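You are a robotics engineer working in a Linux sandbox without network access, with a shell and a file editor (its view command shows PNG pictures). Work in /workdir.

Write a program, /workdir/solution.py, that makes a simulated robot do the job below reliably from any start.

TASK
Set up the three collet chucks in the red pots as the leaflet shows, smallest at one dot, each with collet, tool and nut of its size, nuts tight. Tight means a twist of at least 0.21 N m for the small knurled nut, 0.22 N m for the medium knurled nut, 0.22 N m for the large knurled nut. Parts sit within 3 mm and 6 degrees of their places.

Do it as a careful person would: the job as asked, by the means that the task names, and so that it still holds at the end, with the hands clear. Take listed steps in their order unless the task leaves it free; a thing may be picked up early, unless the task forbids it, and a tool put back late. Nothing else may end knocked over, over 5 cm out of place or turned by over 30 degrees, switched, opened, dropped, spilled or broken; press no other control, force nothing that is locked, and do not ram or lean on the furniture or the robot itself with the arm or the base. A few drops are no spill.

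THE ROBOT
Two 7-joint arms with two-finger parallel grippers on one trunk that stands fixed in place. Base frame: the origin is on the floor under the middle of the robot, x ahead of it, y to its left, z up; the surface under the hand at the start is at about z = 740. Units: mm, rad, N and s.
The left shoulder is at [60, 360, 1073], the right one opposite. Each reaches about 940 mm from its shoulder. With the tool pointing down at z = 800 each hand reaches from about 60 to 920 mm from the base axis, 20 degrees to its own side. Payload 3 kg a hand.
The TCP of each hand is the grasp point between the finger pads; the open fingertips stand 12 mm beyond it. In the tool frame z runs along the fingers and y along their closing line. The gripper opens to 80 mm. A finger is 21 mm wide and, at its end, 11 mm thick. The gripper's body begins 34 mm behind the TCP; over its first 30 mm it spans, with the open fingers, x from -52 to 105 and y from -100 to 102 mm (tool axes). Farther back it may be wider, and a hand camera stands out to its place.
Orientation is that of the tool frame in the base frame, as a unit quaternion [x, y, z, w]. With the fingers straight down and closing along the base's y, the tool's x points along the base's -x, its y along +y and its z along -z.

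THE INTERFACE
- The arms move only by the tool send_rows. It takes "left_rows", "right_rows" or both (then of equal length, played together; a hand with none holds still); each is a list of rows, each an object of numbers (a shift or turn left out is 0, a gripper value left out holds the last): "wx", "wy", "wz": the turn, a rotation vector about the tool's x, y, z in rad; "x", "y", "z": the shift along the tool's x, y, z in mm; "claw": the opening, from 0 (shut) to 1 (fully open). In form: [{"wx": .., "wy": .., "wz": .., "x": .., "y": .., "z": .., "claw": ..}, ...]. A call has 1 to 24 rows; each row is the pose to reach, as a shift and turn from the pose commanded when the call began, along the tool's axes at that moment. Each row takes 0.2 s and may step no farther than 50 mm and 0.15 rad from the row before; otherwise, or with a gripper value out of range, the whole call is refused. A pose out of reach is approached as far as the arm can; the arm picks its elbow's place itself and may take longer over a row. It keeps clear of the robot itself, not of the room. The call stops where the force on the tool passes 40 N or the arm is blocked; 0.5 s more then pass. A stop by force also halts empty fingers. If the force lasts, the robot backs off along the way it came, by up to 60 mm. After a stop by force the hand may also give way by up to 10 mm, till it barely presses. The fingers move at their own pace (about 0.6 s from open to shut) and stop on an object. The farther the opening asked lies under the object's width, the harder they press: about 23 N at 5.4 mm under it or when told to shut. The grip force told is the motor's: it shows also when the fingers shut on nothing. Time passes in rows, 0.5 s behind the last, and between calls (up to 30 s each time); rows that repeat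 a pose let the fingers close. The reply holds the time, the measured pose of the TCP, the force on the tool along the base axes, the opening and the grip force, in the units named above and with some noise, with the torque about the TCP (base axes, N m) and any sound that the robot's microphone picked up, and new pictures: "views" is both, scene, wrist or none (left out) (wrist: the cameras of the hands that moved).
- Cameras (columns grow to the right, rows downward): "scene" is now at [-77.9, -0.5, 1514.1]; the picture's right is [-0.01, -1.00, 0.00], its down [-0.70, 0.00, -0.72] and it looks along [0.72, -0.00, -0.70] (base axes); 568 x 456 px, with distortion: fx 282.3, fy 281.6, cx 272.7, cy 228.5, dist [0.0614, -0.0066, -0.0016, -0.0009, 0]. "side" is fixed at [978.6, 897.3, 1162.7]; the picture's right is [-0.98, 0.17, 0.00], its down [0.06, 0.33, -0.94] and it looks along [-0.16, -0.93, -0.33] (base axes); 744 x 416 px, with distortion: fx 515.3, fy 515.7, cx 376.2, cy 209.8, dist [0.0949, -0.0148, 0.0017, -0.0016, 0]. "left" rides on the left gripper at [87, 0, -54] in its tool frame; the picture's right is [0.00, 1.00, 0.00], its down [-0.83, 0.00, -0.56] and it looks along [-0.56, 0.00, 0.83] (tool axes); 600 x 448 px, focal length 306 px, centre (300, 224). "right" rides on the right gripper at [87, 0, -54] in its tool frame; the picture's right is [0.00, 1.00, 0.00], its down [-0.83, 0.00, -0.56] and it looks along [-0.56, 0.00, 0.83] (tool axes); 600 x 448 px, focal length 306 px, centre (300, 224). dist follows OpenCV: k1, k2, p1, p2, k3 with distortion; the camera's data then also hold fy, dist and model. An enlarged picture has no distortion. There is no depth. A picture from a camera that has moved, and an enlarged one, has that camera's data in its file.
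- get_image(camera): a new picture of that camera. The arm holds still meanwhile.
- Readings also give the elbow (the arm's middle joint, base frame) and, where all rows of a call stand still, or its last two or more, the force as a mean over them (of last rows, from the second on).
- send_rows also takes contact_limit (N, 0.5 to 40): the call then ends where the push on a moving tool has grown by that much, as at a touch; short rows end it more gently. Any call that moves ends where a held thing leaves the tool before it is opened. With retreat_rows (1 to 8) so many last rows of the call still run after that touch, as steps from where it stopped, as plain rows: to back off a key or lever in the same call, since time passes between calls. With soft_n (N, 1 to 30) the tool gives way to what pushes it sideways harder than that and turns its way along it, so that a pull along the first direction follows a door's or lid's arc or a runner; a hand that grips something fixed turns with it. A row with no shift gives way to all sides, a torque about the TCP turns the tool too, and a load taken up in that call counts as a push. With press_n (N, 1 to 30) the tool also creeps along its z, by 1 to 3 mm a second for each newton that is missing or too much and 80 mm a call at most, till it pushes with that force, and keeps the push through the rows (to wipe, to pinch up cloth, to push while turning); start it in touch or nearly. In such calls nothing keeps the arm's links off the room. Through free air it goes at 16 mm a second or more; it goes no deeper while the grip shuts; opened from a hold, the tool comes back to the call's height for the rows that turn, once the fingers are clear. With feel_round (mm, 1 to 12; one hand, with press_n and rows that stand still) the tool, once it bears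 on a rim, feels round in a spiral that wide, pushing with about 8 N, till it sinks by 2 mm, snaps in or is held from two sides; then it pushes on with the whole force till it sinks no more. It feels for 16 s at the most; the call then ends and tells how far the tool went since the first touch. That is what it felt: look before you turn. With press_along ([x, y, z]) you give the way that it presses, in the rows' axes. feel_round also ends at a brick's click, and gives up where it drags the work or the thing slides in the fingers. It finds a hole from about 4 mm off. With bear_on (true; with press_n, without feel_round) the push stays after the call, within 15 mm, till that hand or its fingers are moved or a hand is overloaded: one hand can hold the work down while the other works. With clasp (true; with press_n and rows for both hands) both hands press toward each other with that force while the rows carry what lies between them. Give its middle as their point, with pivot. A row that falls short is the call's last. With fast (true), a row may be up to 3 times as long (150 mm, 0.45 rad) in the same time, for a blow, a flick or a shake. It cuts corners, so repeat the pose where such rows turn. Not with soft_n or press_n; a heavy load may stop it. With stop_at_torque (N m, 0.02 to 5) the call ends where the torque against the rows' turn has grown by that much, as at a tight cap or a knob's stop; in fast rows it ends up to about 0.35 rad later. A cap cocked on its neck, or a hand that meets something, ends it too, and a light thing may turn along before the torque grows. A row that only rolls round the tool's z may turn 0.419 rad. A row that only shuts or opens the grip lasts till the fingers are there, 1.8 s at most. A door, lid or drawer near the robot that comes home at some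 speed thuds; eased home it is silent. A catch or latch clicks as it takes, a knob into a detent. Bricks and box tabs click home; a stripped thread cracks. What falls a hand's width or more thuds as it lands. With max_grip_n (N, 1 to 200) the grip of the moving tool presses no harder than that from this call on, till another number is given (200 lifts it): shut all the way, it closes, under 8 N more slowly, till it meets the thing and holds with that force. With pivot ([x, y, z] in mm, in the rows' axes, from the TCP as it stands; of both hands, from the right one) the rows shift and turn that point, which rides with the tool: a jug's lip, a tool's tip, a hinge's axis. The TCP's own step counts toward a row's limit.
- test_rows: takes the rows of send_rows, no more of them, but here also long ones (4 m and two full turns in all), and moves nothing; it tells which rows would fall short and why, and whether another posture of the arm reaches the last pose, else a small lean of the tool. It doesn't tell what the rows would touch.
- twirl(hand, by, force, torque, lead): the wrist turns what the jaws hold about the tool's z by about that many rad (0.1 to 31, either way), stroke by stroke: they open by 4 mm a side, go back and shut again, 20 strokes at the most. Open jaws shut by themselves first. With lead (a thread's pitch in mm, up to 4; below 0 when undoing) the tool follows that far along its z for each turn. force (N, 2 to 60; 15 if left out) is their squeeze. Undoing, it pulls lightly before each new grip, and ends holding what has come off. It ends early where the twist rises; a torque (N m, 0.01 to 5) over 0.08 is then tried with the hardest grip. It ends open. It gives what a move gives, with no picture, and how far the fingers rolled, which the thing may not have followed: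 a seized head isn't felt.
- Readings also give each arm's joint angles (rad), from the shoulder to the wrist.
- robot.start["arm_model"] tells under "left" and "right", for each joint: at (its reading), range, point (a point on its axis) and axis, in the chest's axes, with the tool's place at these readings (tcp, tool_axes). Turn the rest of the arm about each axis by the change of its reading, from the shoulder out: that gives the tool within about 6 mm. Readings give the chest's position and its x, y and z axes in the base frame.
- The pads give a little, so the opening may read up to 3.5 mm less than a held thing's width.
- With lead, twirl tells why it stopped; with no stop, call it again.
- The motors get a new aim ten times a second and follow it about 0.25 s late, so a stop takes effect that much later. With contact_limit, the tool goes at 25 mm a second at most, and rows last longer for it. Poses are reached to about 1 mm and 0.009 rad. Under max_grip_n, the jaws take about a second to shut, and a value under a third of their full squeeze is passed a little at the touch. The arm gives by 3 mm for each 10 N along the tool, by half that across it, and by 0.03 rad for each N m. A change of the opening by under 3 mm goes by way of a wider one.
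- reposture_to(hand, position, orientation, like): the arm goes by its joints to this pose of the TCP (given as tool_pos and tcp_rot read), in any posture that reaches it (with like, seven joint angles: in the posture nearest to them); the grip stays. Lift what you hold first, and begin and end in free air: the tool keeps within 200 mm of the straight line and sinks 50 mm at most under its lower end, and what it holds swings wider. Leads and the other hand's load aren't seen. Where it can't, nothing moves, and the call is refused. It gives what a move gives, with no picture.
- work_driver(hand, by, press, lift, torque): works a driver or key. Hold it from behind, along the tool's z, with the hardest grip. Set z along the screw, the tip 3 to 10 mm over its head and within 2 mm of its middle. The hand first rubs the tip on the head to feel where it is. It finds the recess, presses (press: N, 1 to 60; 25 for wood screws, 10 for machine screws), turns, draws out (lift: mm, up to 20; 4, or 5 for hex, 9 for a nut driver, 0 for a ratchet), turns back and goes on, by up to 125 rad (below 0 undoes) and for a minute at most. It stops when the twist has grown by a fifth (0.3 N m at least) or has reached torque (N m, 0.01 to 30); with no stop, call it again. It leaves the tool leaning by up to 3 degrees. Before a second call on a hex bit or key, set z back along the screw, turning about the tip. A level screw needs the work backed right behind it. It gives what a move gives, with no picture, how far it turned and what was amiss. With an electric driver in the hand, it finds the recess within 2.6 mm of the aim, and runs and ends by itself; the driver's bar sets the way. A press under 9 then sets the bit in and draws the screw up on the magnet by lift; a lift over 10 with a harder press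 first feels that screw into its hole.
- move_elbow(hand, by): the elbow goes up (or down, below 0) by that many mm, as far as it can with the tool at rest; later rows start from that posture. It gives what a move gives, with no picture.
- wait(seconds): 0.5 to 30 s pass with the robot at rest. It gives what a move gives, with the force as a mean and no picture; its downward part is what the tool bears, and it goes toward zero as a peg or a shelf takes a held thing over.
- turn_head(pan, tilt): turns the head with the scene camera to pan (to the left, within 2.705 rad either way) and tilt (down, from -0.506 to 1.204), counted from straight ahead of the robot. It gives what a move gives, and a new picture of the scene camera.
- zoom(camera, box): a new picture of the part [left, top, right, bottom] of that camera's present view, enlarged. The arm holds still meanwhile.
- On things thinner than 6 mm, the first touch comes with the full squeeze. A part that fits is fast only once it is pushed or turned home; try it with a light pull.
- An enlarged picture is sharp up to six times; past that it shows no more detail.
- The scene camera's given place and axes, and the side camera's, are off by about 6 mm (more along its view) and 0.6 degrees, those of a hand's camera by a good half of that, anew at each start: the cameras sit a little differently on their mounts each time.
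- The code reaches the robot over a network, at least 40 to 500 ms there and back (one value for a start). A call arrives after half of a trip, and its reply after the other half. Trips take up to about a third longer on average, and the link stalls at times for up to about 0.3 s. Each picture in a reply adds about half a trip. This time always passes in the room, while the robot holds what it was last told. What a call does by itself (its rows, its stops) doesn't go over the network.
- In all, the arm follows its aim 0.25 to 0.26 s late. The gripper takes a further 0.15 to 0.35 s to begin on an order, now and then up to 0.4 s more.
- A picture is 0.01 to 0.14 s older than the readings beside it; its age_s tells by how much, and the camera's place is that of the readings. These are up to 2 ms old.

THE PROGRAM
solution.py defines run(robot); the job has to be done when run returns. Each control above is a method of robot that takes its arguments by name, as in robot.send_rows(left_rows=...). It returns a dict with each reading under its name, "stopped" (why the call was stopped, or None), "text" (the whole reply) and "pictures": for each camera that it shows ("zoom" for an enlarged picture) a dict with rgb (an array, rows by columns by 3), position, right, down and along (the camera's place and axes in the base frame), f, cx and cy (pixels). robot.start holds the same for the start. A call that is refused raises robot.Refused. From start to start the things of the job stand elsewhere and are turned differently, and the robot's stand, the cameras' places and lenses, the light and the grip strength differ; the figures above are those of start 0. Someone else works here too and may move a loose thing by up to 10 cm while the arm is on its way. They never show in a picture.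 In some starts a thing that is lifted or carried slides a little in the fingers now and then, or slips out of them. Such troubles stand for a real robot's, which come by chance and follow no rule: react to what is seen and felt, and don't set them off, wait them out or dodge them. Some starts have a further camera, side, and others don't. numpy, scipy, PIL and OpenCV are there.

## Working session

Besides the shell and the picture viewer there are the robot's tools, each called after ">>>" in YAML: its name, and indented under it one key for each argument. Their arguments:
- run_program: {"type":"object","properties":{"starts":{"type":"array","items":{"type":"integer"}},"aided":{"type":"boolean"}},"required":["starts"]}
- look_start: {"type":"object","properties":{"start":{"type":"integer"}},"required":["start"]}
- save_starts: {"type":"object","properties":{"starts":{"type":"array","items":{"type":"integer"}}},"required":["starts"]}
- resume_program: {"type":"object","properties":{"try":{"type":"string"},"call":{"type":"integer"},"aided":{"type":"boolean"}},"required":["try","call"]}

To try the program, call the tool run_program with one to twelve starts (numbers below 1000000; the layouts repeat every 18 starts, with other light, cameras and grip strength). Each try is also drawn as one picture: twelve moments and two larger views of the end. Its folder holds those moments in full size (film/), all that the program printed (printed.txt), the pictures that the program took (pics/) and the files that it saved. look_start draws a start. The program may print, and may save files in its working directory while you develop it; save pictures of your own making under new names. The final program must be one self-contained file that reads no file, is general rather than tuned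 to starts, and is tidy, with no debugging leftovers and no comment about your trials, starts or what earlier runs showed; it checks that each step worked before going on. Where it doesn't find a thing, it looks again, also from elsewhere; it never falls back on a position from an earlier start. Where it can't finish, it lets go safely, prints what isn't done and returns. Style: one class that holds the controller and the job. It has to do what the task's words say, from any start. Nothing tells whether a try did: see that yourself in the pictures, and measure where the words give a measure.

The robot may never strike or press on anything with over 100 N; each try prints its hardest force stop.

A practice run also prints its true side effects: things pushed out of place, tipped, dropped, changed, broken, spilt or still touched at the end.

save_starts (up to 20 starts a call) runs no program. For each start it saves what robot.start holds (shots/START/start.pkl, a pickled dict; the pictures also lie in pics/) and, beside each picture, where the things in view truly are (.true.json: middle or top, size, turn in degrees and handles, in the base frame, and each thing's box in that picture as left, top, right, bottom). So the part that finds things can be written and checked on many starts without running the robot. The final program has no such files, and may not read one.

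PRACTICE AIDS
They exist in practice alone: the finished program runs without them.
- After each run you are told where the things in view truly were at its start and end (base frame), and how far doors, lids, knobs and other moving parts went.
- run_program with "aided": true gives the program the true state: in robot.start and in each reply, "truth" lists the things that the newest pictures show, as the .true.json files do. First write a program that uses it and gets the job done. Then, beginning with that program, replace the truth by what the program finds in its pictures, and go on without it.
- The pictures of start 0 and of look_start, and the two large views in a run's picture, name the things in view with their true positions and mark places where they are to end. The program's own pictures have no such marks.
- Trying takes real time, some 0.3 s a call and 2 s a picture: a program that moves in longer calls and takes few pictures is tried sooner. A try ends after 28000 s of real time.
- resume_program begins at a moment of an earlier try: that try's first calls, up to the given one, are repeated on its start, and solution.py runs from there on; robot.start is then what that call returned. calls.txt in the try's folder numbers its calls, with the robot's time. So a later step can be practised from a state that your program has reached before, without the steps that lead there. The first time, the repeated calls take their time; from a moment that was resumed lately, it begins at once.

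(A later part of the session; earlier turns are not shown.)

View /workdir/tmp/m_side1.png

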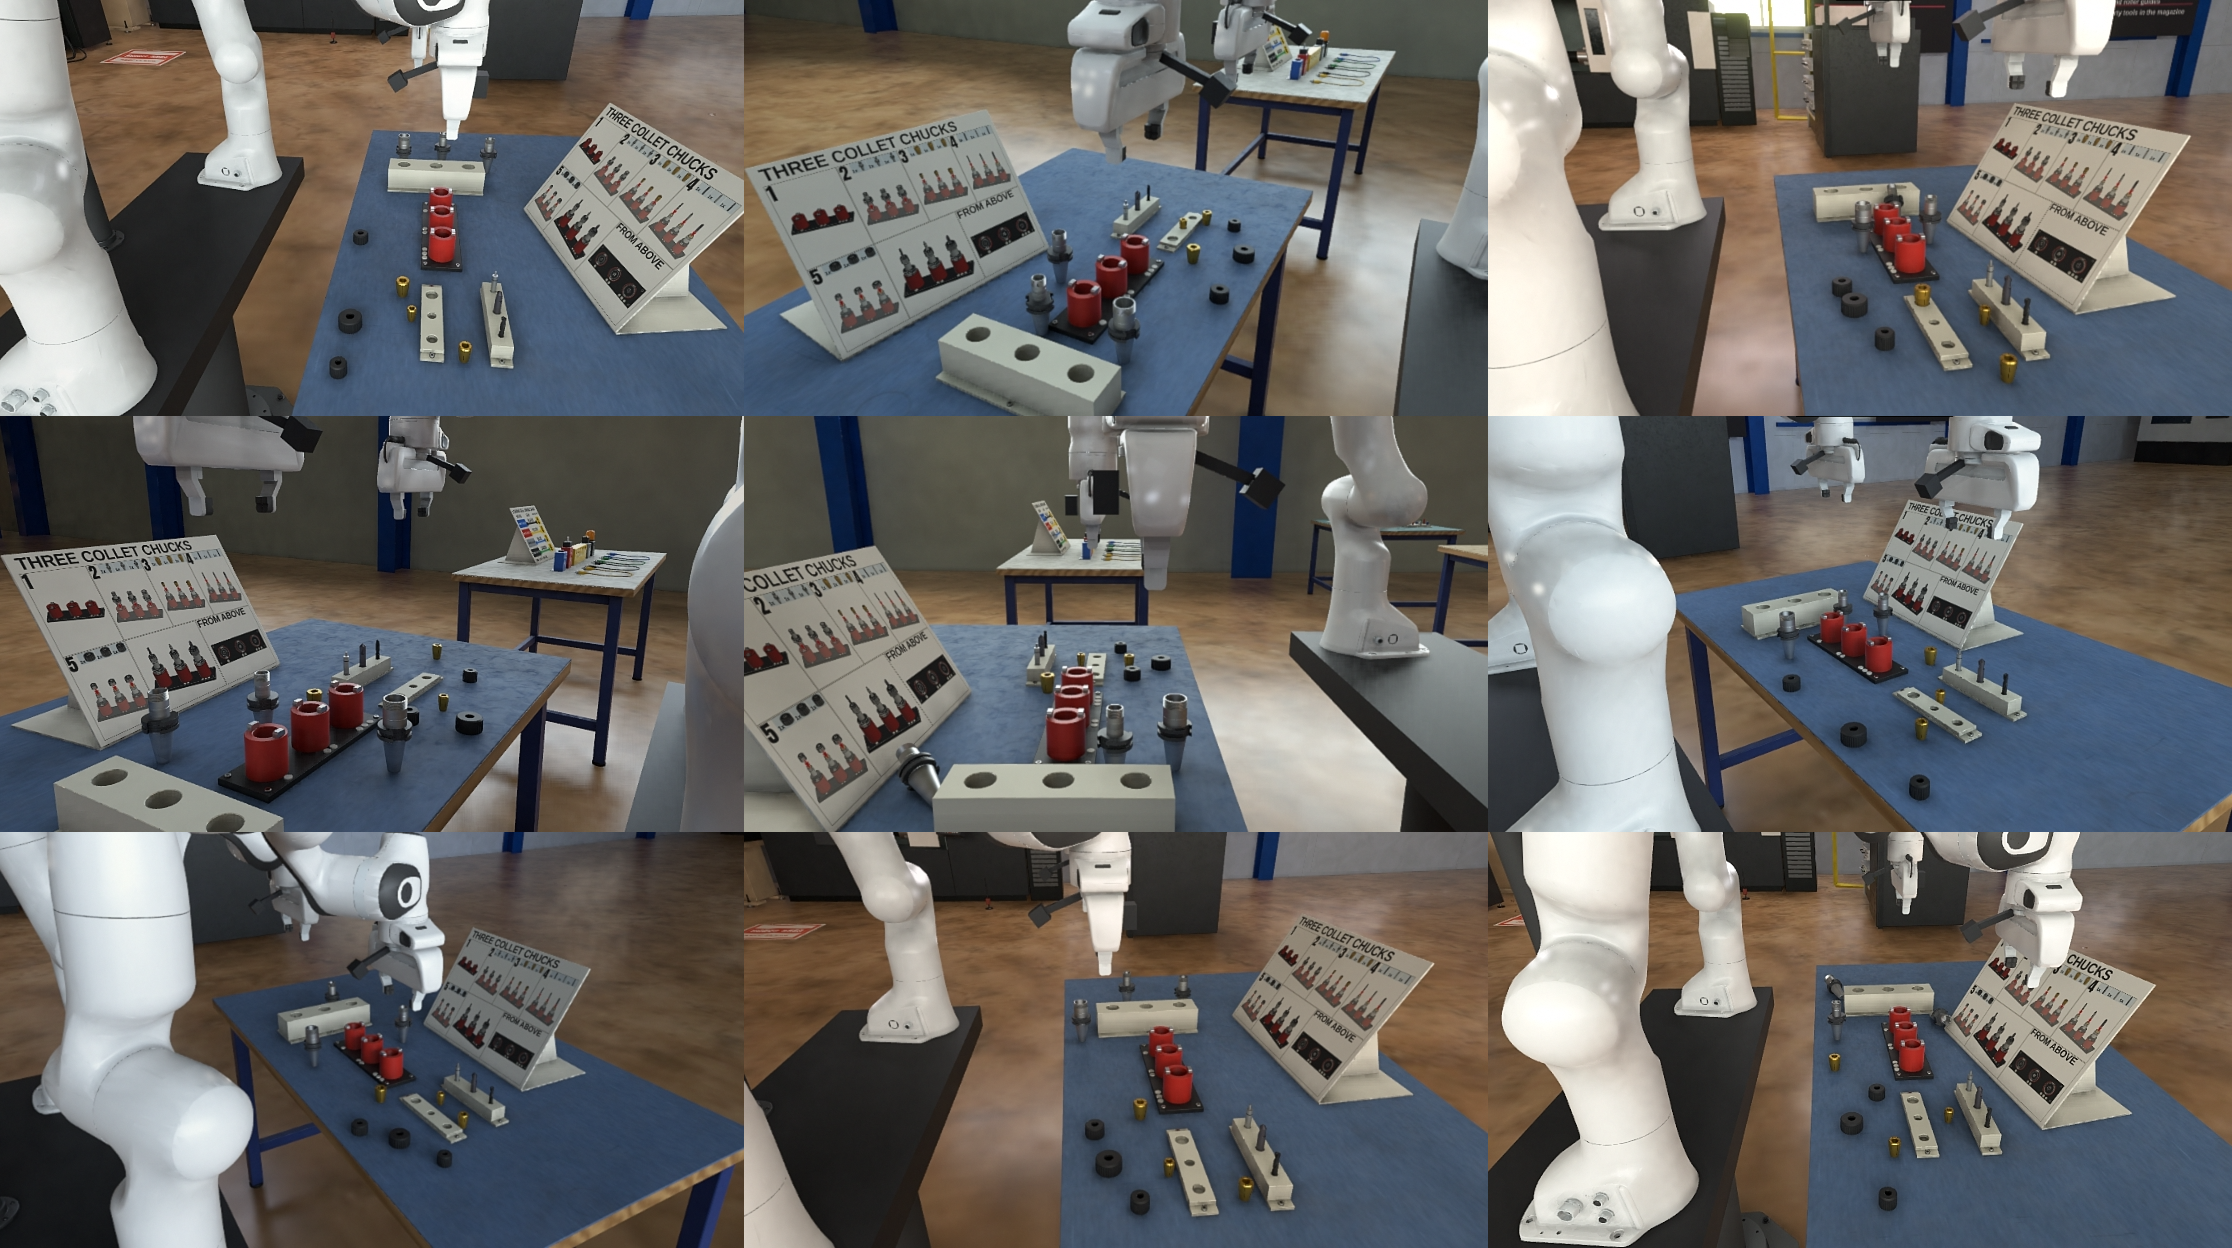

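View /workdir/tmp/m_left0.png

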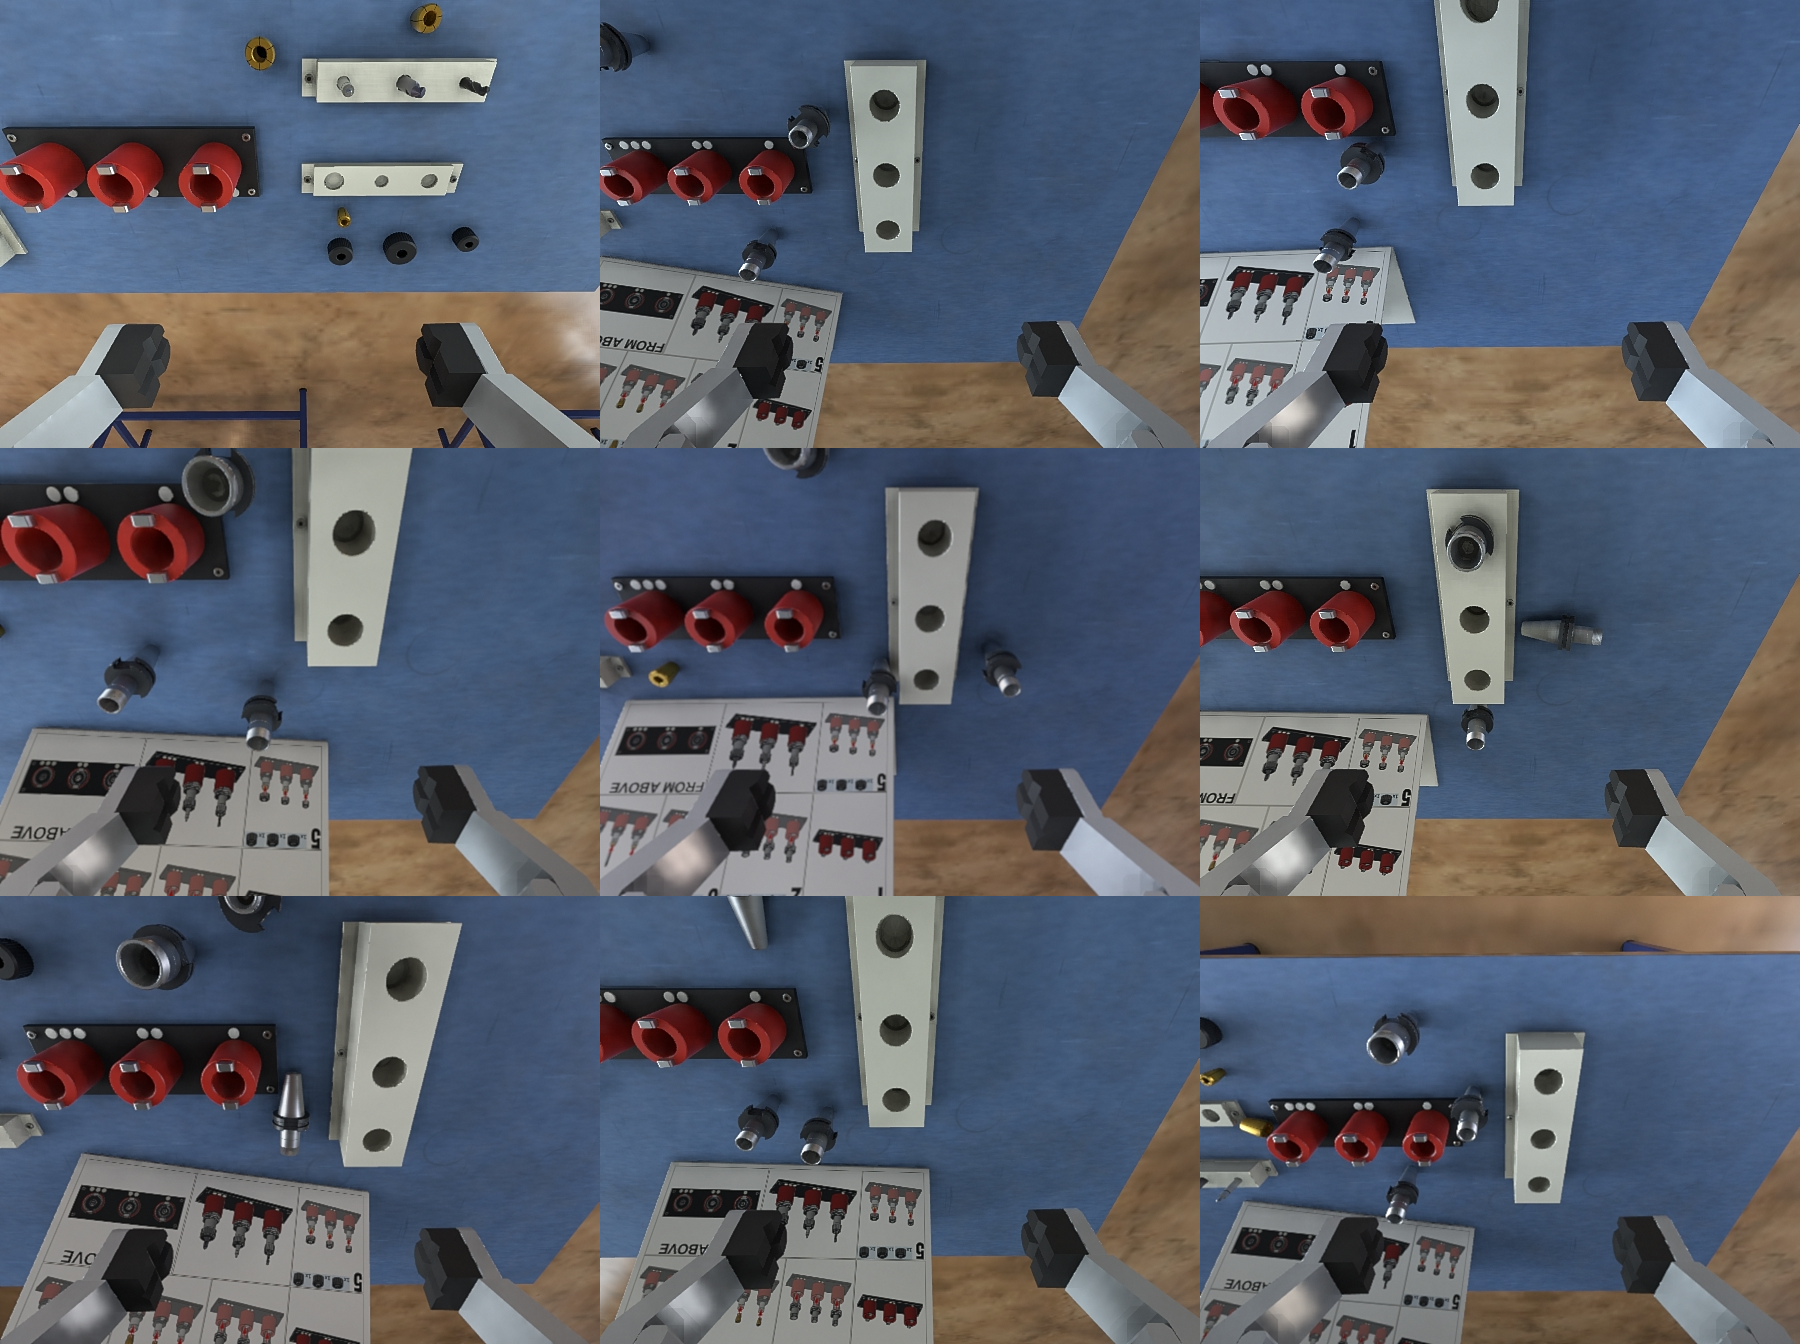

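```bash
cd /workdir; cat > solution.py <<'EOF'
import numpy as np
def run(robot):
    print(robot.start.get('truth'))
    r = robot.zoom(camera='scene', box=[225, 105, 335, 190])
    print(r['text'])
    print({k: (v if k != 'rgb' else v.shape) for k, v in r['pictures']['zoom'].items()})
    r = robot.zoom(camera='side', box=[530, 110, 744, 350])
    r = robot.zoom(camera='left', box=[0, 50, 200, 200])
    r = robot.zoom(camera='left', box=[110, 120, 210, 195])
    r = robot.zoom(camera='left', box=[0, 240, 200, 400])
    r = robot.get_image(camera='right')
    print(r['text'])
    print([m for m in dir(robot)])
EOF
```

```text
(no output)
```

>>> run_program:
  starts: [2]
  aided: true

```text
start 2: the program ran to its end; ended at 1 s after 6 calls; force stops 0; side effects: none; picture: runs/002_start2/film.png
truly, at the start (base frame, mm): small collet chuck middle [678.0, 59.0, 791.0], turned -129.0 degrees; small gold collet middle [680.0, -213.0, 754.0], turned -170.0 degrees; black twist drill middle [710.0, -386.0, 778.0], turned -90.0 degrees; medium collet chuck middle [797.0, -6.0, 791.0], turned 160.0 degrees; medium gold collet middle [559.0, -421.0, 756.0], turned -137.0 degrees; silver edge finder middle [710.0, -274.0, 780.0], turned -50.0 degrees; large collet chuck middle [480.0, 98.0, 791.0], turned -58.0 degrees; large gold collet middle [503.0, -123.0, 757.0], turned 98.0 degrees; grey spot drill middle [710.0, -330.0, 781.0], turned -10.0 degrees; small knurled nut middle [444.0, -410.0, 751.0], turned 76.0 degrees; medium knurled nut middle [508.0, -192.0, 751.0], turned -56.0 degrees; large knurled nut middle [467.0, -327.0, 751.0], turned -162.0 degrees
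truly, at the end (base frame, mm): small collet chuck middle [678.0, 59.0, 791.0], turned -129.0 degrees; small gold collet middle [680.0, -213.0, 754.0], turned -170.0 degrees; black twist drill middle [710.0, -386.0, 778.0], turned -90.0 degrees; medium collet chuck middle [797.0, -6.0, 791.0], turned 160.0 degrees; medium gold collet middle [559.0, -421.0, 756.0], turned -137.0 degrees; silver edge finder middle [710.0, -274.0, 780.0], turned -50.0 degrees; large collet chuck middle [480.0, 98.0, 791.0], turned -58.0 degrees; large gold collet middle [503.0, -123.0, 757.0], turned 98.0 degrees; grey spot drill middle [710.0, -330.0, 781.0], turned -10.0 degrees; small knurled nut middle [444.0, -410.0, 751.0], turned 76.0 degrees; medium knurled nut middle [508.0, -192.0, 751.0], turned -56.0 degrees; large knurled nut middle [467.0, -327.0, 751.0], turned -162.0 degrees
8.0, 59.0, 791.0], 'size': [46.0, 43.0, 102.0], 'yaw': -129.0, 'tilt': 0, 'foot_top_z': [740.0, 842.0]}, {'name': 'small gold collet', 'centre': [680.0, -213.0, 754.0], 'size': [17.0, 17.0, 28.0], 'yaw': -170.0, 'tilt': 0, 'foot_top_z': [740.0, 767.0]}, {'name': 'black twist drill', 'centre': [710.0, -386.0, 778.0], 'size': [8.0, 8.0, 66.0], 'yaw': -90.0, 'tilt': 0, 'foot_top_z': [745.0, 810.0]}, {'name': 'medium collet chuck', 'centre': [797.0, -6.0, 791.0], 'size': [46.0, 43.0, 102.0], 'yaw': 160.0, 'tilt': 0, 'foot_top_z': [740.0, 842.0]}, {'name': 'medium gold collet', 'centre': [559.0, -421.0, 756.0], 'size': [21.0, 21.0, 32.0], 'yaw': -137.0, 'tilt': 0, 'foot_top_z': [740.0, 772.0]}, {'name': 'silver edge finder', 'centre': [710.0, -274.0, 780.0], 'size': [10.0, 10.0, 70.0], 'yaw': -50.0, 'tilt': 0, 'foot_top_z': [745.0, 814.0]}, {'name': 'large collet chuck', 'centre': [480.0, 98.0, 791.0], 'size':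 [46.0, 43.0, 102.0], 'yaw': -58.0, 'tilt': 0, 'foot_top_z': [740.0, 842.0]}, {'name': 'large gold collet', 'centre': [503.0, -123.0, 757.0], 'size': [26.0, 26.0, 34.0], 'yaw': 98.0, 'tilt': 0, 'foot_top_z': [740.0, 774.0]}, {'name': 'grey spot drill', 'centre': [710.0, -330.0, 781.0], 'size': [12.0, 12.0, 72.0], 'yaw': -10.0, 'tilt': 0, 'foot_top_z': [745.0, 817.0]}, {'name': 'small knurled nut', 'centre': [444.0, -410.0, 751.0], 'size': [28.0, 28.0, 22.0], 'yaw': 76.0, 'tilt': 0, 'foot_top_z': [740.0, 763.0]}, {'name': 'medium knurled nut', 'centre': [508.0, -192.0, 751.0], 'size': [34.0, 34.0, 22.0], 'yaw': -56.0, 'tilt': 0, 'foot_top_z': [740.0, 763.0]}, {'name': 'large knurled nut', 'centre': [467.0, -327.0, 751.0], 'size': [42.0, 42.0, 22.0], 'yaw': -162.0, 'tilt': 0, 'foot_top_z': [740.0, 763.0]}]
5.19 times; it has an f, cx and cy of its own
{'position': array([ -83.6,   -8.6, 1505.9]), 'right': array([-0.1068, -0.9943,  0.    ]), 'down': array([-0.7597,  0.0816, -0.6451]), 'along': array([ 0.6414, -0.0689, -0.7641]), 'f': 1260.1, 'cx': 246.3, 'cy': 641.6, 'age_s': 0.029, 'rgb': (453, 568, 3)}
taken
['Refused', '__class__', '__delattr__', '__dict__', '__dir__', '__doc__', '__eq__', '__firstlineno__', '__format__', '__ge__', '__getattr__', '__getattribute__', '__getstate__', '__gt__', '__hash__', '__init__', '__init_subclass__', '__le__', '__lt__', '__module__', '__ne__', '__new__', '__reduce__', '__reduce_ex__', '__repr__', '__setattr__', '__sizeof__', '__static_attributes__', '__str__', '__subclasshook__', '__weakref__', '_answer', '_n', 'start']
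```

```bash
cd /workdir; ls -R runs/002_start2; cat runs/002_start2/calls.txt; cat runs/002_start2/pics/*zoom.json; python3 -c "
import cv2,glob,numpy as np
fs=sorted(glob.glob('runs/002_start2/pics/*zoom.png'))
ims=[cv2.imread(f) for f in fs]
print([i.shape for i in ims])
c=np.zeros((1000,1900,3),np.uint8)
x=y=0
for i in ims:
    if x+i.shape[1]>1900: x=0;y=500
    c[y:y+i.shape[0],x:x+i.shape[1]]=i[:500];x+=i.shape[1]
cv2.imwrite('tmp/a.png',c)
"
```

```text
runs/002_start2:
calls.txt
film
film.png
pics
printed.txt
solution.py

runs/002_start2/film:
00_0s.png
01_0s.png
02_0s.png
03_0s.png
04_0s.png
05_0s.png
06_1s.png
07_1s.png
08_1s.png
09_1s.png
10_1s.png
11_1s.png

runs/002_start2/pics:
000_left.json
000_left.png
000_right.json
000_right.png
000_scene.json
000_scene.png
000_side.json
000_side.png
001_zoom.json
001_zoom.png
002_zoom.json
002_zoom.png
003_zoom.json
003_zoom.png
004_zoom.json
004_zoom.png
005_zoom.json
005_zoom.png
006_right.json
006_right.png
1 0.1 s zoom
2 0.3 s zoom
3 0.4 s zoom
4 0.5 s zoom
5 0.7 s zoom
6 0.8 s get_image
{"position": [-83.6, -8.6, 1505.9], "right": [-0.1068, -0.9943, 0.0], "down": [-0.7597, 0.0816, -0.6451], "along": [0.6414, -0.0689, -0.7641], "f": 1260.1, "cx": 246.3, "cy": 641.6, "age_s": 0.029}{"position": [437.0, -988.9, 1104.1], "right": [0.9972, -0.0743, 0.0], "down": [-0.0193, -0.2596, -0.9655], "along": [0.0718, 0.9628, -0.2603], "f": 965.4, "cx": 89.1, "cy": 173.9, "age_s": 0.042}{"position": [537.4, 217.7, 1133.0], "right": [0.0013, 1.0, 0.0006], "down": [0.8265, -0.0015, 0.5629], "along": [0.5629, -0.0002, -0.8265], "f": 913.5, "cx": 896.0, "cy": 519.7, "age_s": 0.055}{"position": [537.4, 217.7, 1133.0], "right": [0.0014, 1.0, 0.0007], "down": [0.8265, -0.0015, 0.5629], "along": [0.5629, -0.0002, -0.8265], "f": 1826.9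, "cx": 1136.3, "cy": 621.2, "age_s": 0.052}{"position": [537.4, 217.7, 1133.0], "right": [0.0014, 1.0, 0.0007], "down": [0.8265, -0.0016, 0.5629], "along": [0.5629, -0.0001, -0.8265], "f": 856.4, "cx": 840.0, "cy": -44.8, "age_s": 0.038}[(453, 568, 3), (417, 744, 3), (448, 600, 3), (448, 600, 3), (448, 600, 3)]
```

View /workdir/tmp/a.png

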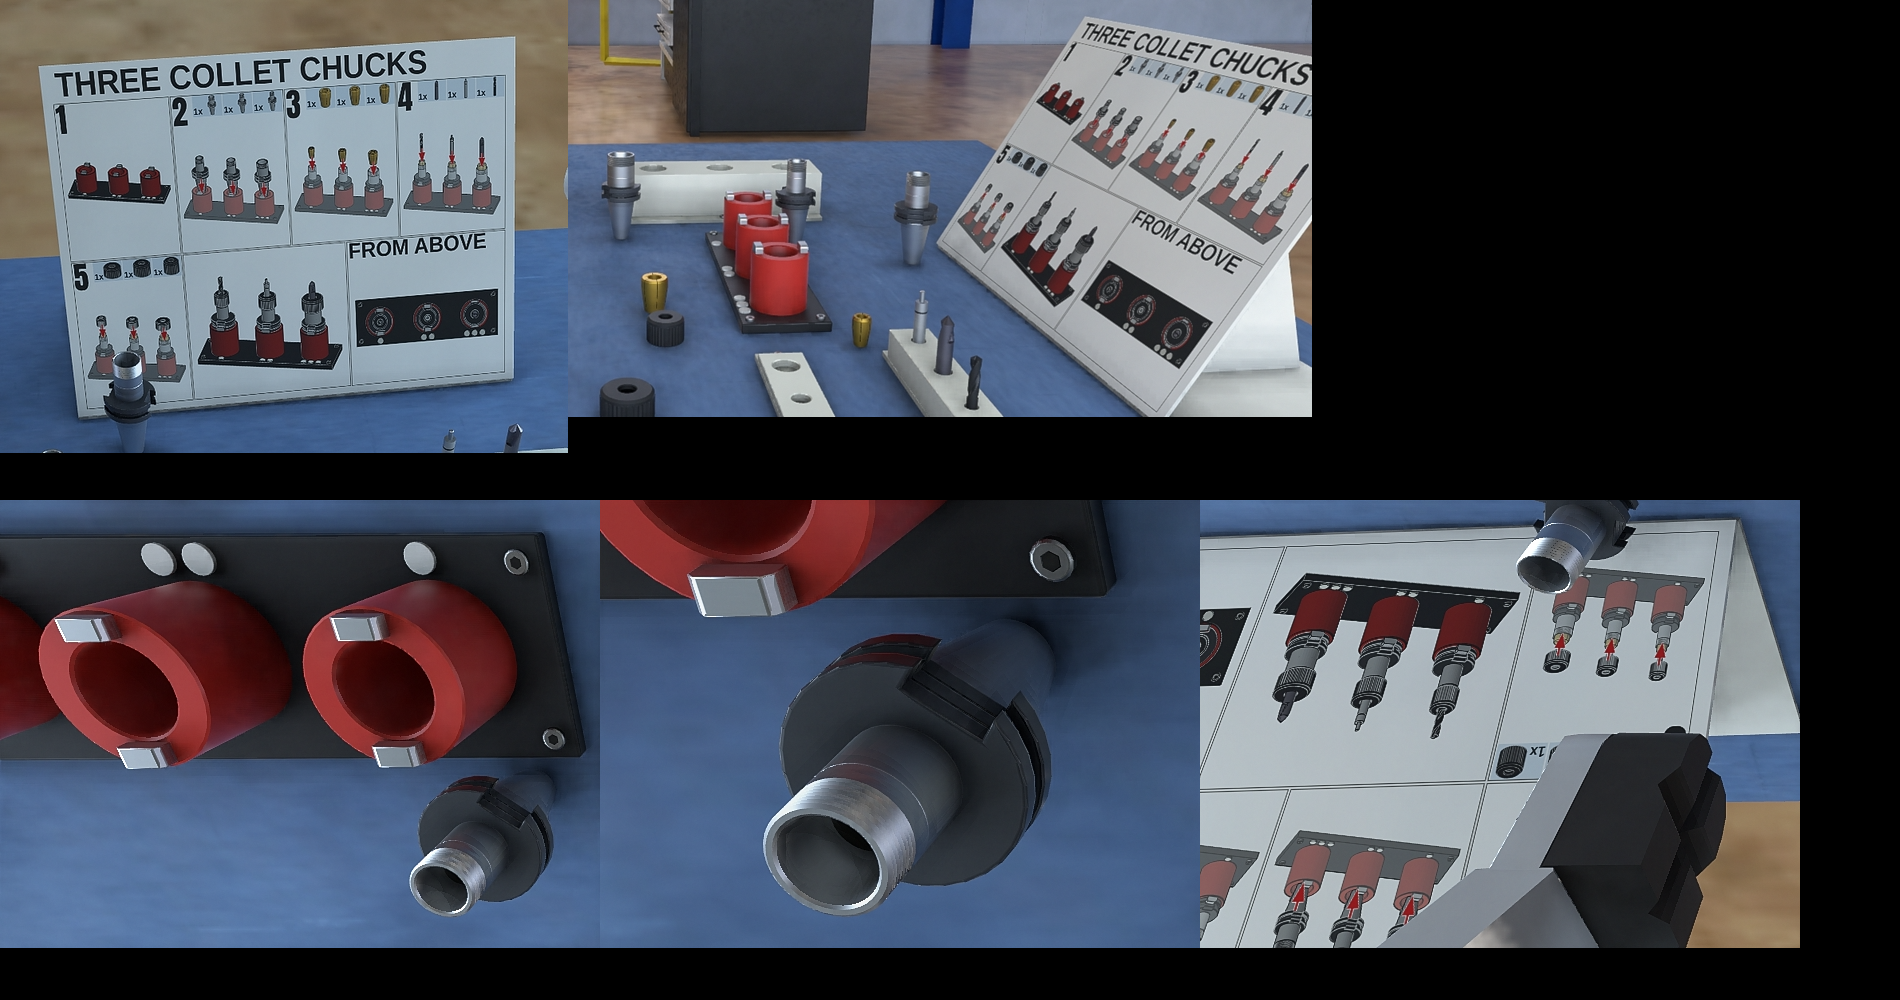

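```bash
cd /workdir; mkdir -p dev; cat > dev/base.py <<'EOF'
import numpy as np, cv2, pickle
from scipy.spatial.transform import Rotation as Rot
DOWN = np.array([[-1.,0,0],[0,1,0],[0,0,-1]])
def Rz(a): return Rot.from_rotvec([0,0,a]).as_matrix()
def Rv(v): return Rot.from_rotvec(v).as_matrix()
def proj(pic, P):
    d = np.atleast_2d(P) - pic['position']
    z = d @ pic['along']
    return np.stack([pic['cx'] + pic['f']*(d@pic['right'])/z, pic['cy'] + pic.get('fy',pic['f'])*(d@pic['down'])/z], -1)
class B:
    def __init__(s, robot):
        s.r = robot; s.last = robot.start; s.pics = dict(robot.start.get('pictures', {}))
    def call(s, name, quiet=False, **k):
        rep = getattr(s.r, name)(**k)
        if 'left_tool_pos' in rep or 'right_tool_pos' in rep:
            s.last = {**s.last, **rep}
        s.pics.update(rep.get('pictures') or {})
        return rep
    def pose(s, h):
        return np.array(s.last[h+'_tool_pos'], float), Rot.from_quat(s.last[h+'_tcp_rot']).as_matrix()
    def rows(s, h, way, step=40., turn=.13, claw=None):
        p0, R0 = s.pose(h); rows = []; pa, Ra = p0, R0
        for p, R in way:
            p = np.array(p, float); R = Ra if R is None else R
            w = Rot.from_matrix(Ra.T@R).as_rotvec()
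            n = max(1, int(np.ceil(max(np.linalg.norm(p-pa)/step, np.linalg.norm(w)/turn))))
            for i in range(1, n+1):
                q = pa + (p-pa)*i/n; Q = Ra@Rv(w*i/n)
                rows.append((q, Q))
            pa, Ra = p, R
        return rows
    def move(s, h, p, R=None, step=40., turn=.13, claw=None, hold=0, **k):
        return s.path(h, [(p, R)], step, turn, claw, hold, **k)
    def path(s, h, way, step=40., turn=.13, claw=None, hold=0, **k):
        poses = s.rows(h, way, step, turn); poses += poses[-1:]*hold
        while poses:
            part, poses = poses[:24], poses[24:]
            p0, R0 = s.pose(h); rows = []
            for q, Q in part:
                d = R0.T@(q-p0); w = Rot.from_matrix(R0.T@Q).as_rotvec()
                row = dict(zip(('x','y','z','wx','wy','wz'), map(float, (*d, *w))))
                if claw is not None: row['claw'] = claw
                rows.append(row)
            rep = s.call('send_rows', **{h+'_rows': rows}, **k)
            if rep['stopped']: break
        return rep
    def grip(s, h, claw, **k):
        return s.call('send_rows', **{h+'_rows': [{'claw': claw}]}, **k)
    def show(s, h, rep, tag=''):
        print(tag, 't', rep.get('time_s'), 'pos', rep.get(h+'_tool_pos'), 'F', rep.get(h+'_contact_force'), 'M', rep.get(h+'_moment'), 'gap', rep.get(h+'_finger_gap'), rep.get(h+'_grip_force'), 'stop', rep.get('stopped'))
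    def cam(s, h):
        p, R = s.pose(h)
        return dict(position=p+R@[87,0,-54], right=R@[0,1,0], down=R@[-.8277,0,-.5612], along=R@[-.5612,0,.8277], f=305.8, cx=300., cy=224.)
    def zoom_at(s, c, P, half):
        pic = s.cam(c) if c in ('left','right') else s.pics[c]
        H, W = (448,600) if c in ('left','right') else pic['rgb'].shape[:2]
        u, v = proj(pic, P)[0]; hh = pic['f']*half/((np.array(P)-pic['position'])@pic['along']); hw = hh*W/H
        box = [int(max(0,u-hw)), int(max(0,v-hh)), int(min(W,u+hw)), int(min(H,v+hh))]
        return s.call('zoom', camera=c, box=box)['pictures']['zoom']
    def truth(s, name):
        return [t for t in s.last['truth'] if t['name'] == name][0]
EOF
cat > dev/mont.py <<'EOF'
import sys,cv2,glob,numpy as np
def mont(fs,out,cols=3,scale=1.0):
    ims=[cv2.imread(f) if isinstance(f,str) else f for f in fs]
    h=max(i.shape[0] for i in ims); w=max(i.shape[1] for i in ims)
    rows=(len(ims)+cols-1)//cols
    c=np.zeros((rows*h,cols*w,3),np.uint8)
    for k,i in enumerate(ims):
        c[k//cols*h:k//cols*h+i.shape[0],k%cols*w:k%cols*w+i.shape[1]]=i
        if isinstance(fs[k],str): cv2.putText(c,fs[k].split('/')[-1][:-4],(k%cols*w+4,k//cols*h+16),0,0.55,(0,255,255),1)
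    if scale!=1: c=cv2.resize(c,None,fx=scale,fy=scale,interpolation=cv2.INTER_AREA)
    cv2.imwrite(out,c)
if __name__=='__main__':
    mont(sys.argv[4:],sys.argv[1],int(sys.argv[2]),float(sys.argv[3]))
EOF
cat > dev/e1.py <<'EOF'
def run(robot):
    b = B(robot)
    T = {t['name']: t for t in robot.start['truth']}
    for n, t in T.items():
        if 'leaf' in n: continue
        b.zoom_at('side', t['centre'], 60 if 'chuck' in n else 45)
    b.zoom_at('side', [640,-100,780], 55)
    b.call('zoom', camera='left', box=[400,310,520,400])
    r = b.grip('left', 0.3); print(r['text'])
    b.call('zoom', camera='left', box=[200,300,400,448])
    r = b.move('left', [560,100,950], DOWN, views='wrist'); print(r['text'])
    b.zoom_at('side', b.pose('left')[0]+[0,0,80], 130)
    b.zoom_at('side', b.pose('left')[0], 40)
    r = b.move('left', [560,100,950], Rz(-1.57)@DOWN, claw=1); print(r['text'])
    b.zoom_at('side', b.pose('left')[0]+[0,0,80], 130)
    b.zoom_at('side', b.pose('left')[0], 60)
    r = b.call('test_rows', left_rows=[dict(x=0,y=300,z=0), dict(x=0,y=600,z=0)]); print(r)
    r = b.call('test_rows', left_rows=[dict(wz=2.), dict(wz=4.)]); print(r)
    r = b.call('test_rows', left_rows=[dict(z=20)]); print(r)
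EOF
cat dev/base.py dev/e1.py > solution.py
```

```text
(no output)
```

>>> run_program:
  starts: [2]
  aided: true

```text
start 2: the program ran to its end; ended at 10 s after 25 calls; force stops 0; side effects: none; picture: runs/003_start2/film.png
truly, at the start (base frame, mm): small collet chuck middle [678.0, 59.0, 791.0], turned -129.0 degrees; small gold collet middle [680.0, -213.0, 754.0], turned -170.0 degrees; black twist drill middle [710.0, -386.0, 778.0], turned -90.0 degrees; medium collet chuck middle [797.0, -6.0, 791.0], turned 160.0 degrees; medium gold collet middle [559.0, -421.0, 756.0], turned -137.0 degrees; silver edge finder middle [710.0, -274.0, 780.0], turned -50.0 degrees; large collet chuck middle [480.0, 98.0, 791.0], turned -58.0 degrees; large gold collet middle [503.0, -123.0, 757.0], turned 98.0 degrees; grey spot drill middle [710.0, -330.0, 781.0], turned -10.0 degrees; small knurled nut middle [444.0, -410.0, 751.0], turned 76.0 degrees; medium knurled nut middle [508.0, -192.0, 751.0], turned -56.0 degrees; large knurled nut middle [467.0, -327.0, 751.0], turned -162.0 degrees
truly, at the end (base frame, mm): small collet chuck middle [678.0, 59.0, 791.0], turned -129.0 degrees; small gold collet middle [680.0, -213.0, 754.0], turned -170.0 degrees; black twist drill middle [710.0, -386.0, 778.0], turned -90.0 degrees; medium collet chuck middle [797.0, -6.0, 791.0], turned 160.0 degrees; medium gold collet middle [559.0, -421.0, 756.0], turned -137.0 degrees; silver edge finder middle [710.0, -274.0, 780.0], turned -50.0 degrees; large collet chuck middle [480.0, 98.0, 791.0], turned -58.0 degrees; large gold collet middle [503.0, -123.0, 757.0], turned 98.0 degrees; grey spot drill middle [710.0, -330.0, 781.0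], turned -10.0 degrees; small knurled nut middle [444.0, -410.0, 751.0], turned 76.0 degrees; medium knurled nut middle [508.0, -192.0, 751.0], turned -56.0 degrees; large knurled nut middle [467.0, -327.0, 751.0], turned -162.0 degrees
4.0]}, {'name': 'grey spot drill', 'centre': [710.0, -330.0, 781.0], 'size': [12.0, 12.0, 72.0], 'yaw': -10.0, 'tilt': 0, 'foot_top_z': [745.0, 817.0]}, {'name': 'small knurled nut', 'centre': [444.0, -410.0, 751.0], 'size': [28.0, 28.0, 22.0], 'yaw': 76.0, 'tilt': 0, 'foot_top_z': [740.0, 763.0]}, {'name': 'medium knurled nut', 'centre': [508.0, -192.0, 751.0], 'size': [34.0, 34.0, 22.0], 'yaw': -56.0, 'tilt': 0, 'foot_top_z': [740.0, 763.0]}, {'name': 'large knurled nut', 'centre': [467.0, -327.0, 751.0], 'size': [42.0, 42.0, 22.0], 'yaw': -162.0, 'tilt': 0, 'foot_top_z': [740.0, 763.0]}], 'pictures': {}}
{'stopped': None, 'text': 'every row is in reach', 'every row is in reach': '', 'truth': [{'name': 'small collet chuck', 'centre': [678.0, 59.0, 791.0], 'size': [46.0, 43.0, 102.0], 'yaw': -129.0, 'tilt': 0, 'foot_top_z': [740.0, 842.0]}, {'name': 'small gold collet', 'centre': [680.0, -213.0, 754.0], 'size': [17.0, 17.0, 28.0], 'yaw': -170.0, 'tilt': 0, 'foot_top_z': [740.0, 767.0]}, {'name': 'black twist drill', 'centre': [710.0, -386.0, 778.0], 'size': [8.0, 8.0, 66.0], 'yaw': -90.0, 'tilt': 0, 'foot_top_z': [745.0, 810.0]}, {'name': 'medium collet chuck', 'centre': [797.0, -6.0, 791.0], 'size': [46.0, 43.0, 102.0], 'yaw': 160.0, 'tilt': 0, 'foot_top_z': [740.0, 842.0]}, {'name': 'medium gold collet', 'centre': [559.0, -421.0, 756.0], 'size': [21.0, 21.0, 32.0], 'yaw': -137.0, 'tilt': 0, 'foot_top_z': [740.0, 772.0]}, {'name': 'silver edge finder', 'centre': [710.0, -274.0, 780.0], 'size': [10.0, 10.0, 70.0], 'yaw': -50.0, 'tilt':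 0, 'foot_top_z': [745.0, 814.0]}, {'name': 'large collet chuck', 'centre': [480.0, 98.0, 791.0], 'size': [46.0, 43.0, 102.0], 'yaw': -58.0, 'tilt': 0, 'foot_top_z': [740.0, 842.0]}, {'name': 'large gold collet', 'centre': [503.0, -123.0, 757.0], 'size': [26.0, 26.0, 34.0], 'yaw': 98.0, 'tilt': 0, 'foot_top_z': [740.0, 774.0]}, {'name': 'grey spot drill', 'centre': [710.0, -330.0, 781.0], 'size': [12.0, 12.0, 72.0], 'yaw': -10.0, 'tilt': 0, 'foot_top_z': [745.0, 817.0]}, {'name': 'small knurled nut', 'centre': [444.0, -410.0, 751.0], 'size': [28.0, 28.0, 22.0], 'yaw': 76.0, 'tilt': 0, 'foot_top_z': [740.0, 763.0]}, {'name': 'medium knurled nut', 'centre': [508.0, -192.0, 751.0], 'size': [34.0, 34.0, 22.0], 'yaw': -56.0, 'tilt': 0, 'foot_top_z': [740.0, 763.0]}, {'name': 'large knurled nut', 'centre': [467.0, -327.0, 751.0], 'size': [42.0, 42.0, 22.0], 'yaw': -162.0, 'tilt': 0, 'foot_top_z': [740.0, 763.0]}], 'pictures': {}}
```

```bash
cd /workdir; cut -c1-330 runs/003_start2/printed.txt | head -70; ls runs/003_start2/pics/*zoom.png | head -13 > tmp/l; python3 - <<'EOF'
import cv2,sys
sys.path.insert(0,'dev')
from mont import mont
fs=open('tmp/l').read().split()
mont([cv2.imread(f)[:,186:558] for f in fs],'tmp/a.png',5)
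EOF
python3 dev/mont.py tmp/b.png 3 0.8 $(ls runs/003_start2/pics/*zoom.png | tail -6)
```

```text
time_s: 3.6
left_tool_pos: [624.6, 218.0, 1080.4]
left_tcp_rot: [0.0, 1.0, 0.0, 0.0]
left_contact_force: [-0.7, 0.2, 0.7]
left_mean force: [-0.22, 0.0, -0.07]
left_moment: [0.0, 0.01, 0.0]
left_finger_gap: 23.9
left_grip_force: 0.0
left_joint angles: [0.152, 0.096, 0.096, 1.923, -0.01, 1.122, 0.253]
left_elbow: [171.2, 336.0, 1381.0]
right_tool_pos: [523.9, -357.9, 1094.8]
right_tcp_rot: [0.0, 1.0, 0.0, 0.0]
right_contact_force: [-1.3, -0.5, 0.0]
right_mean force: [-0.11, -0.15, -0.19]
right_moment: [0.02, -0.03, 0.0]
right_finger_gap: 80.0
right_grip_force: 0.0
right_joint angles: [0.016, -0.269, -0.01, 2.304, -0.003, 1.107, 0.007]
right_elbow: [55.7, -360.4, 1398.7]
left joints allow a turn about the tool's z of: [3.84, -1.745]
chest position: [-0.1, 0.1, 1072.9]
chest axes: [[1.0, 0.0, 0.0], [0.0, 1.0, 0.0], [0.0, 0.0, 1.0]]
head pan, tilt: [-0.106, 0.869]
time_s: 5.3
left_tool_pos: [559.4, 99.9, 950.1]
left_tcp_rot: [0.0, 1.0, 0.001, 0.0]
left_contact_force: [-0.4, -0.1, -0.7]
left_moment: [-0.02, 0.01, -0.02]
left_finger_gap: 23.9
left_grip_force: 0.0
left_joint angles: [0.291, 0.202, 0.192, 2.147, -0.056, 0.798, 0.52]
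left_elbow: [192.8, 307.6, 1366.7]
right_tool_pos: [523.8, -357.8, 1094.8]
right_tcp_rot: [0.0, 1.0, 0.0, 0.0]
right_contact_force: [-0.4, -0.8, -1.0]
right_moment: [-0.01, -0.06, -0.02]
right_finger_gap: 80.0
right_grip_force: 0.1
right_joint angles: [0.016, -0.269, -0.01, 2.304, -0.003, 1.107, 0.007]
right_elbow: [55.7, -360.4, 1398.7]
left joints allow a turn about the tool's z of: [4.712, -1.571]
chest position: [-0.2, 0.2, 1072.9]
chest axes: [[1.0, 0.0, 0.0001], [0.0, 1.0, -0.0001], [-0.0001, 0.0001, 1.0]]
head pan, tilt: [-0.106, 0.869]
time_s: 8.9
left_tool_pos: [560.4, 100.2, 950.2]
left_tcp_rot: [0.707, 0.707, 0.001, -0.001]
left_contact_force: [-0.1, 0.0, 0.1]
left_moment: [0.0, 0.01, -0.04]
left_finger_gap: 80.1
left_grip_force: 0.0
left_joint angles: [0.14, 0.213, 0.346, 2.143, -0.103, 0.803, -1.021]
left_elbow: [195.7, 311.9, 1363.8]
right_tool_pos: [524.0, -357.9, 1094.7]
right_tcp_rot: [0.0, 1.0, 0.0, 0.0]
right_contact_force: [-0.2, 0.5, -1.0]
right_moment: [0.02, 0.02, -0.04]
right_finger_gap: 80.0
right_grip_force: 0.0
right_joint angles: [0.016, -0.269, -0.01, 2.304, -0.003, 1.107, 0.007]
right_elbow: [55.7, -360.4, 1398.7]
left joints allow a turn about the tool's z of: [3.142, -3.142]
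chest position: [0.0, 0.1, 1072.9]
chest axes: [[1.0, 0.0, -0.0001], [0.0, 1.0, 0.0], [0.0001, 0.0, 1.0]]
head pan, tilt: [-0.106, 0.869]
{'stopped': None, 'text': 'left hand would fall short: row 1, 2 (row 1: the arm is stretched; short by 40.0 mm and 0.0 rad; no clear posture reaches the last pose from here)', 'left hand would fall short': 'row 1, 2 (row 1: the arm is stretched; short by 40.0 mm and 0.0 rad; no clear posture reaches the last pose from here)', 't
{'stopped': None, 'text': 'left hand would fall short: row 2 (row 2: joint 2, 7 at its end (1 is at the shoulder); short by 1.0 mm and 0.663 rad; another posture of the arm reaches the last pose)', 'left hand would fall short': 'row 2 (row 2: joint 2, 7 at its end (1 is at the shoulder); short by 1.0 mm and 0.663 rad; another po
{'stopped': None, 'text': 'every row is in reach', 'every row is in reach': '', 'truth': [{'name': 'small collet chuck', 'centre': [678.0, 59.0, 791.0], 'size': [46.0, 43.0, 102.0], 'yaw': -129.0, 'tilt': 0, 'foot_top_z': [740.0, 842.0]}, {'name': 'small gold collet', 'centre': [680.0, -213.0, 754.0], 'size': [17.0, 17.0, 28.0],
```

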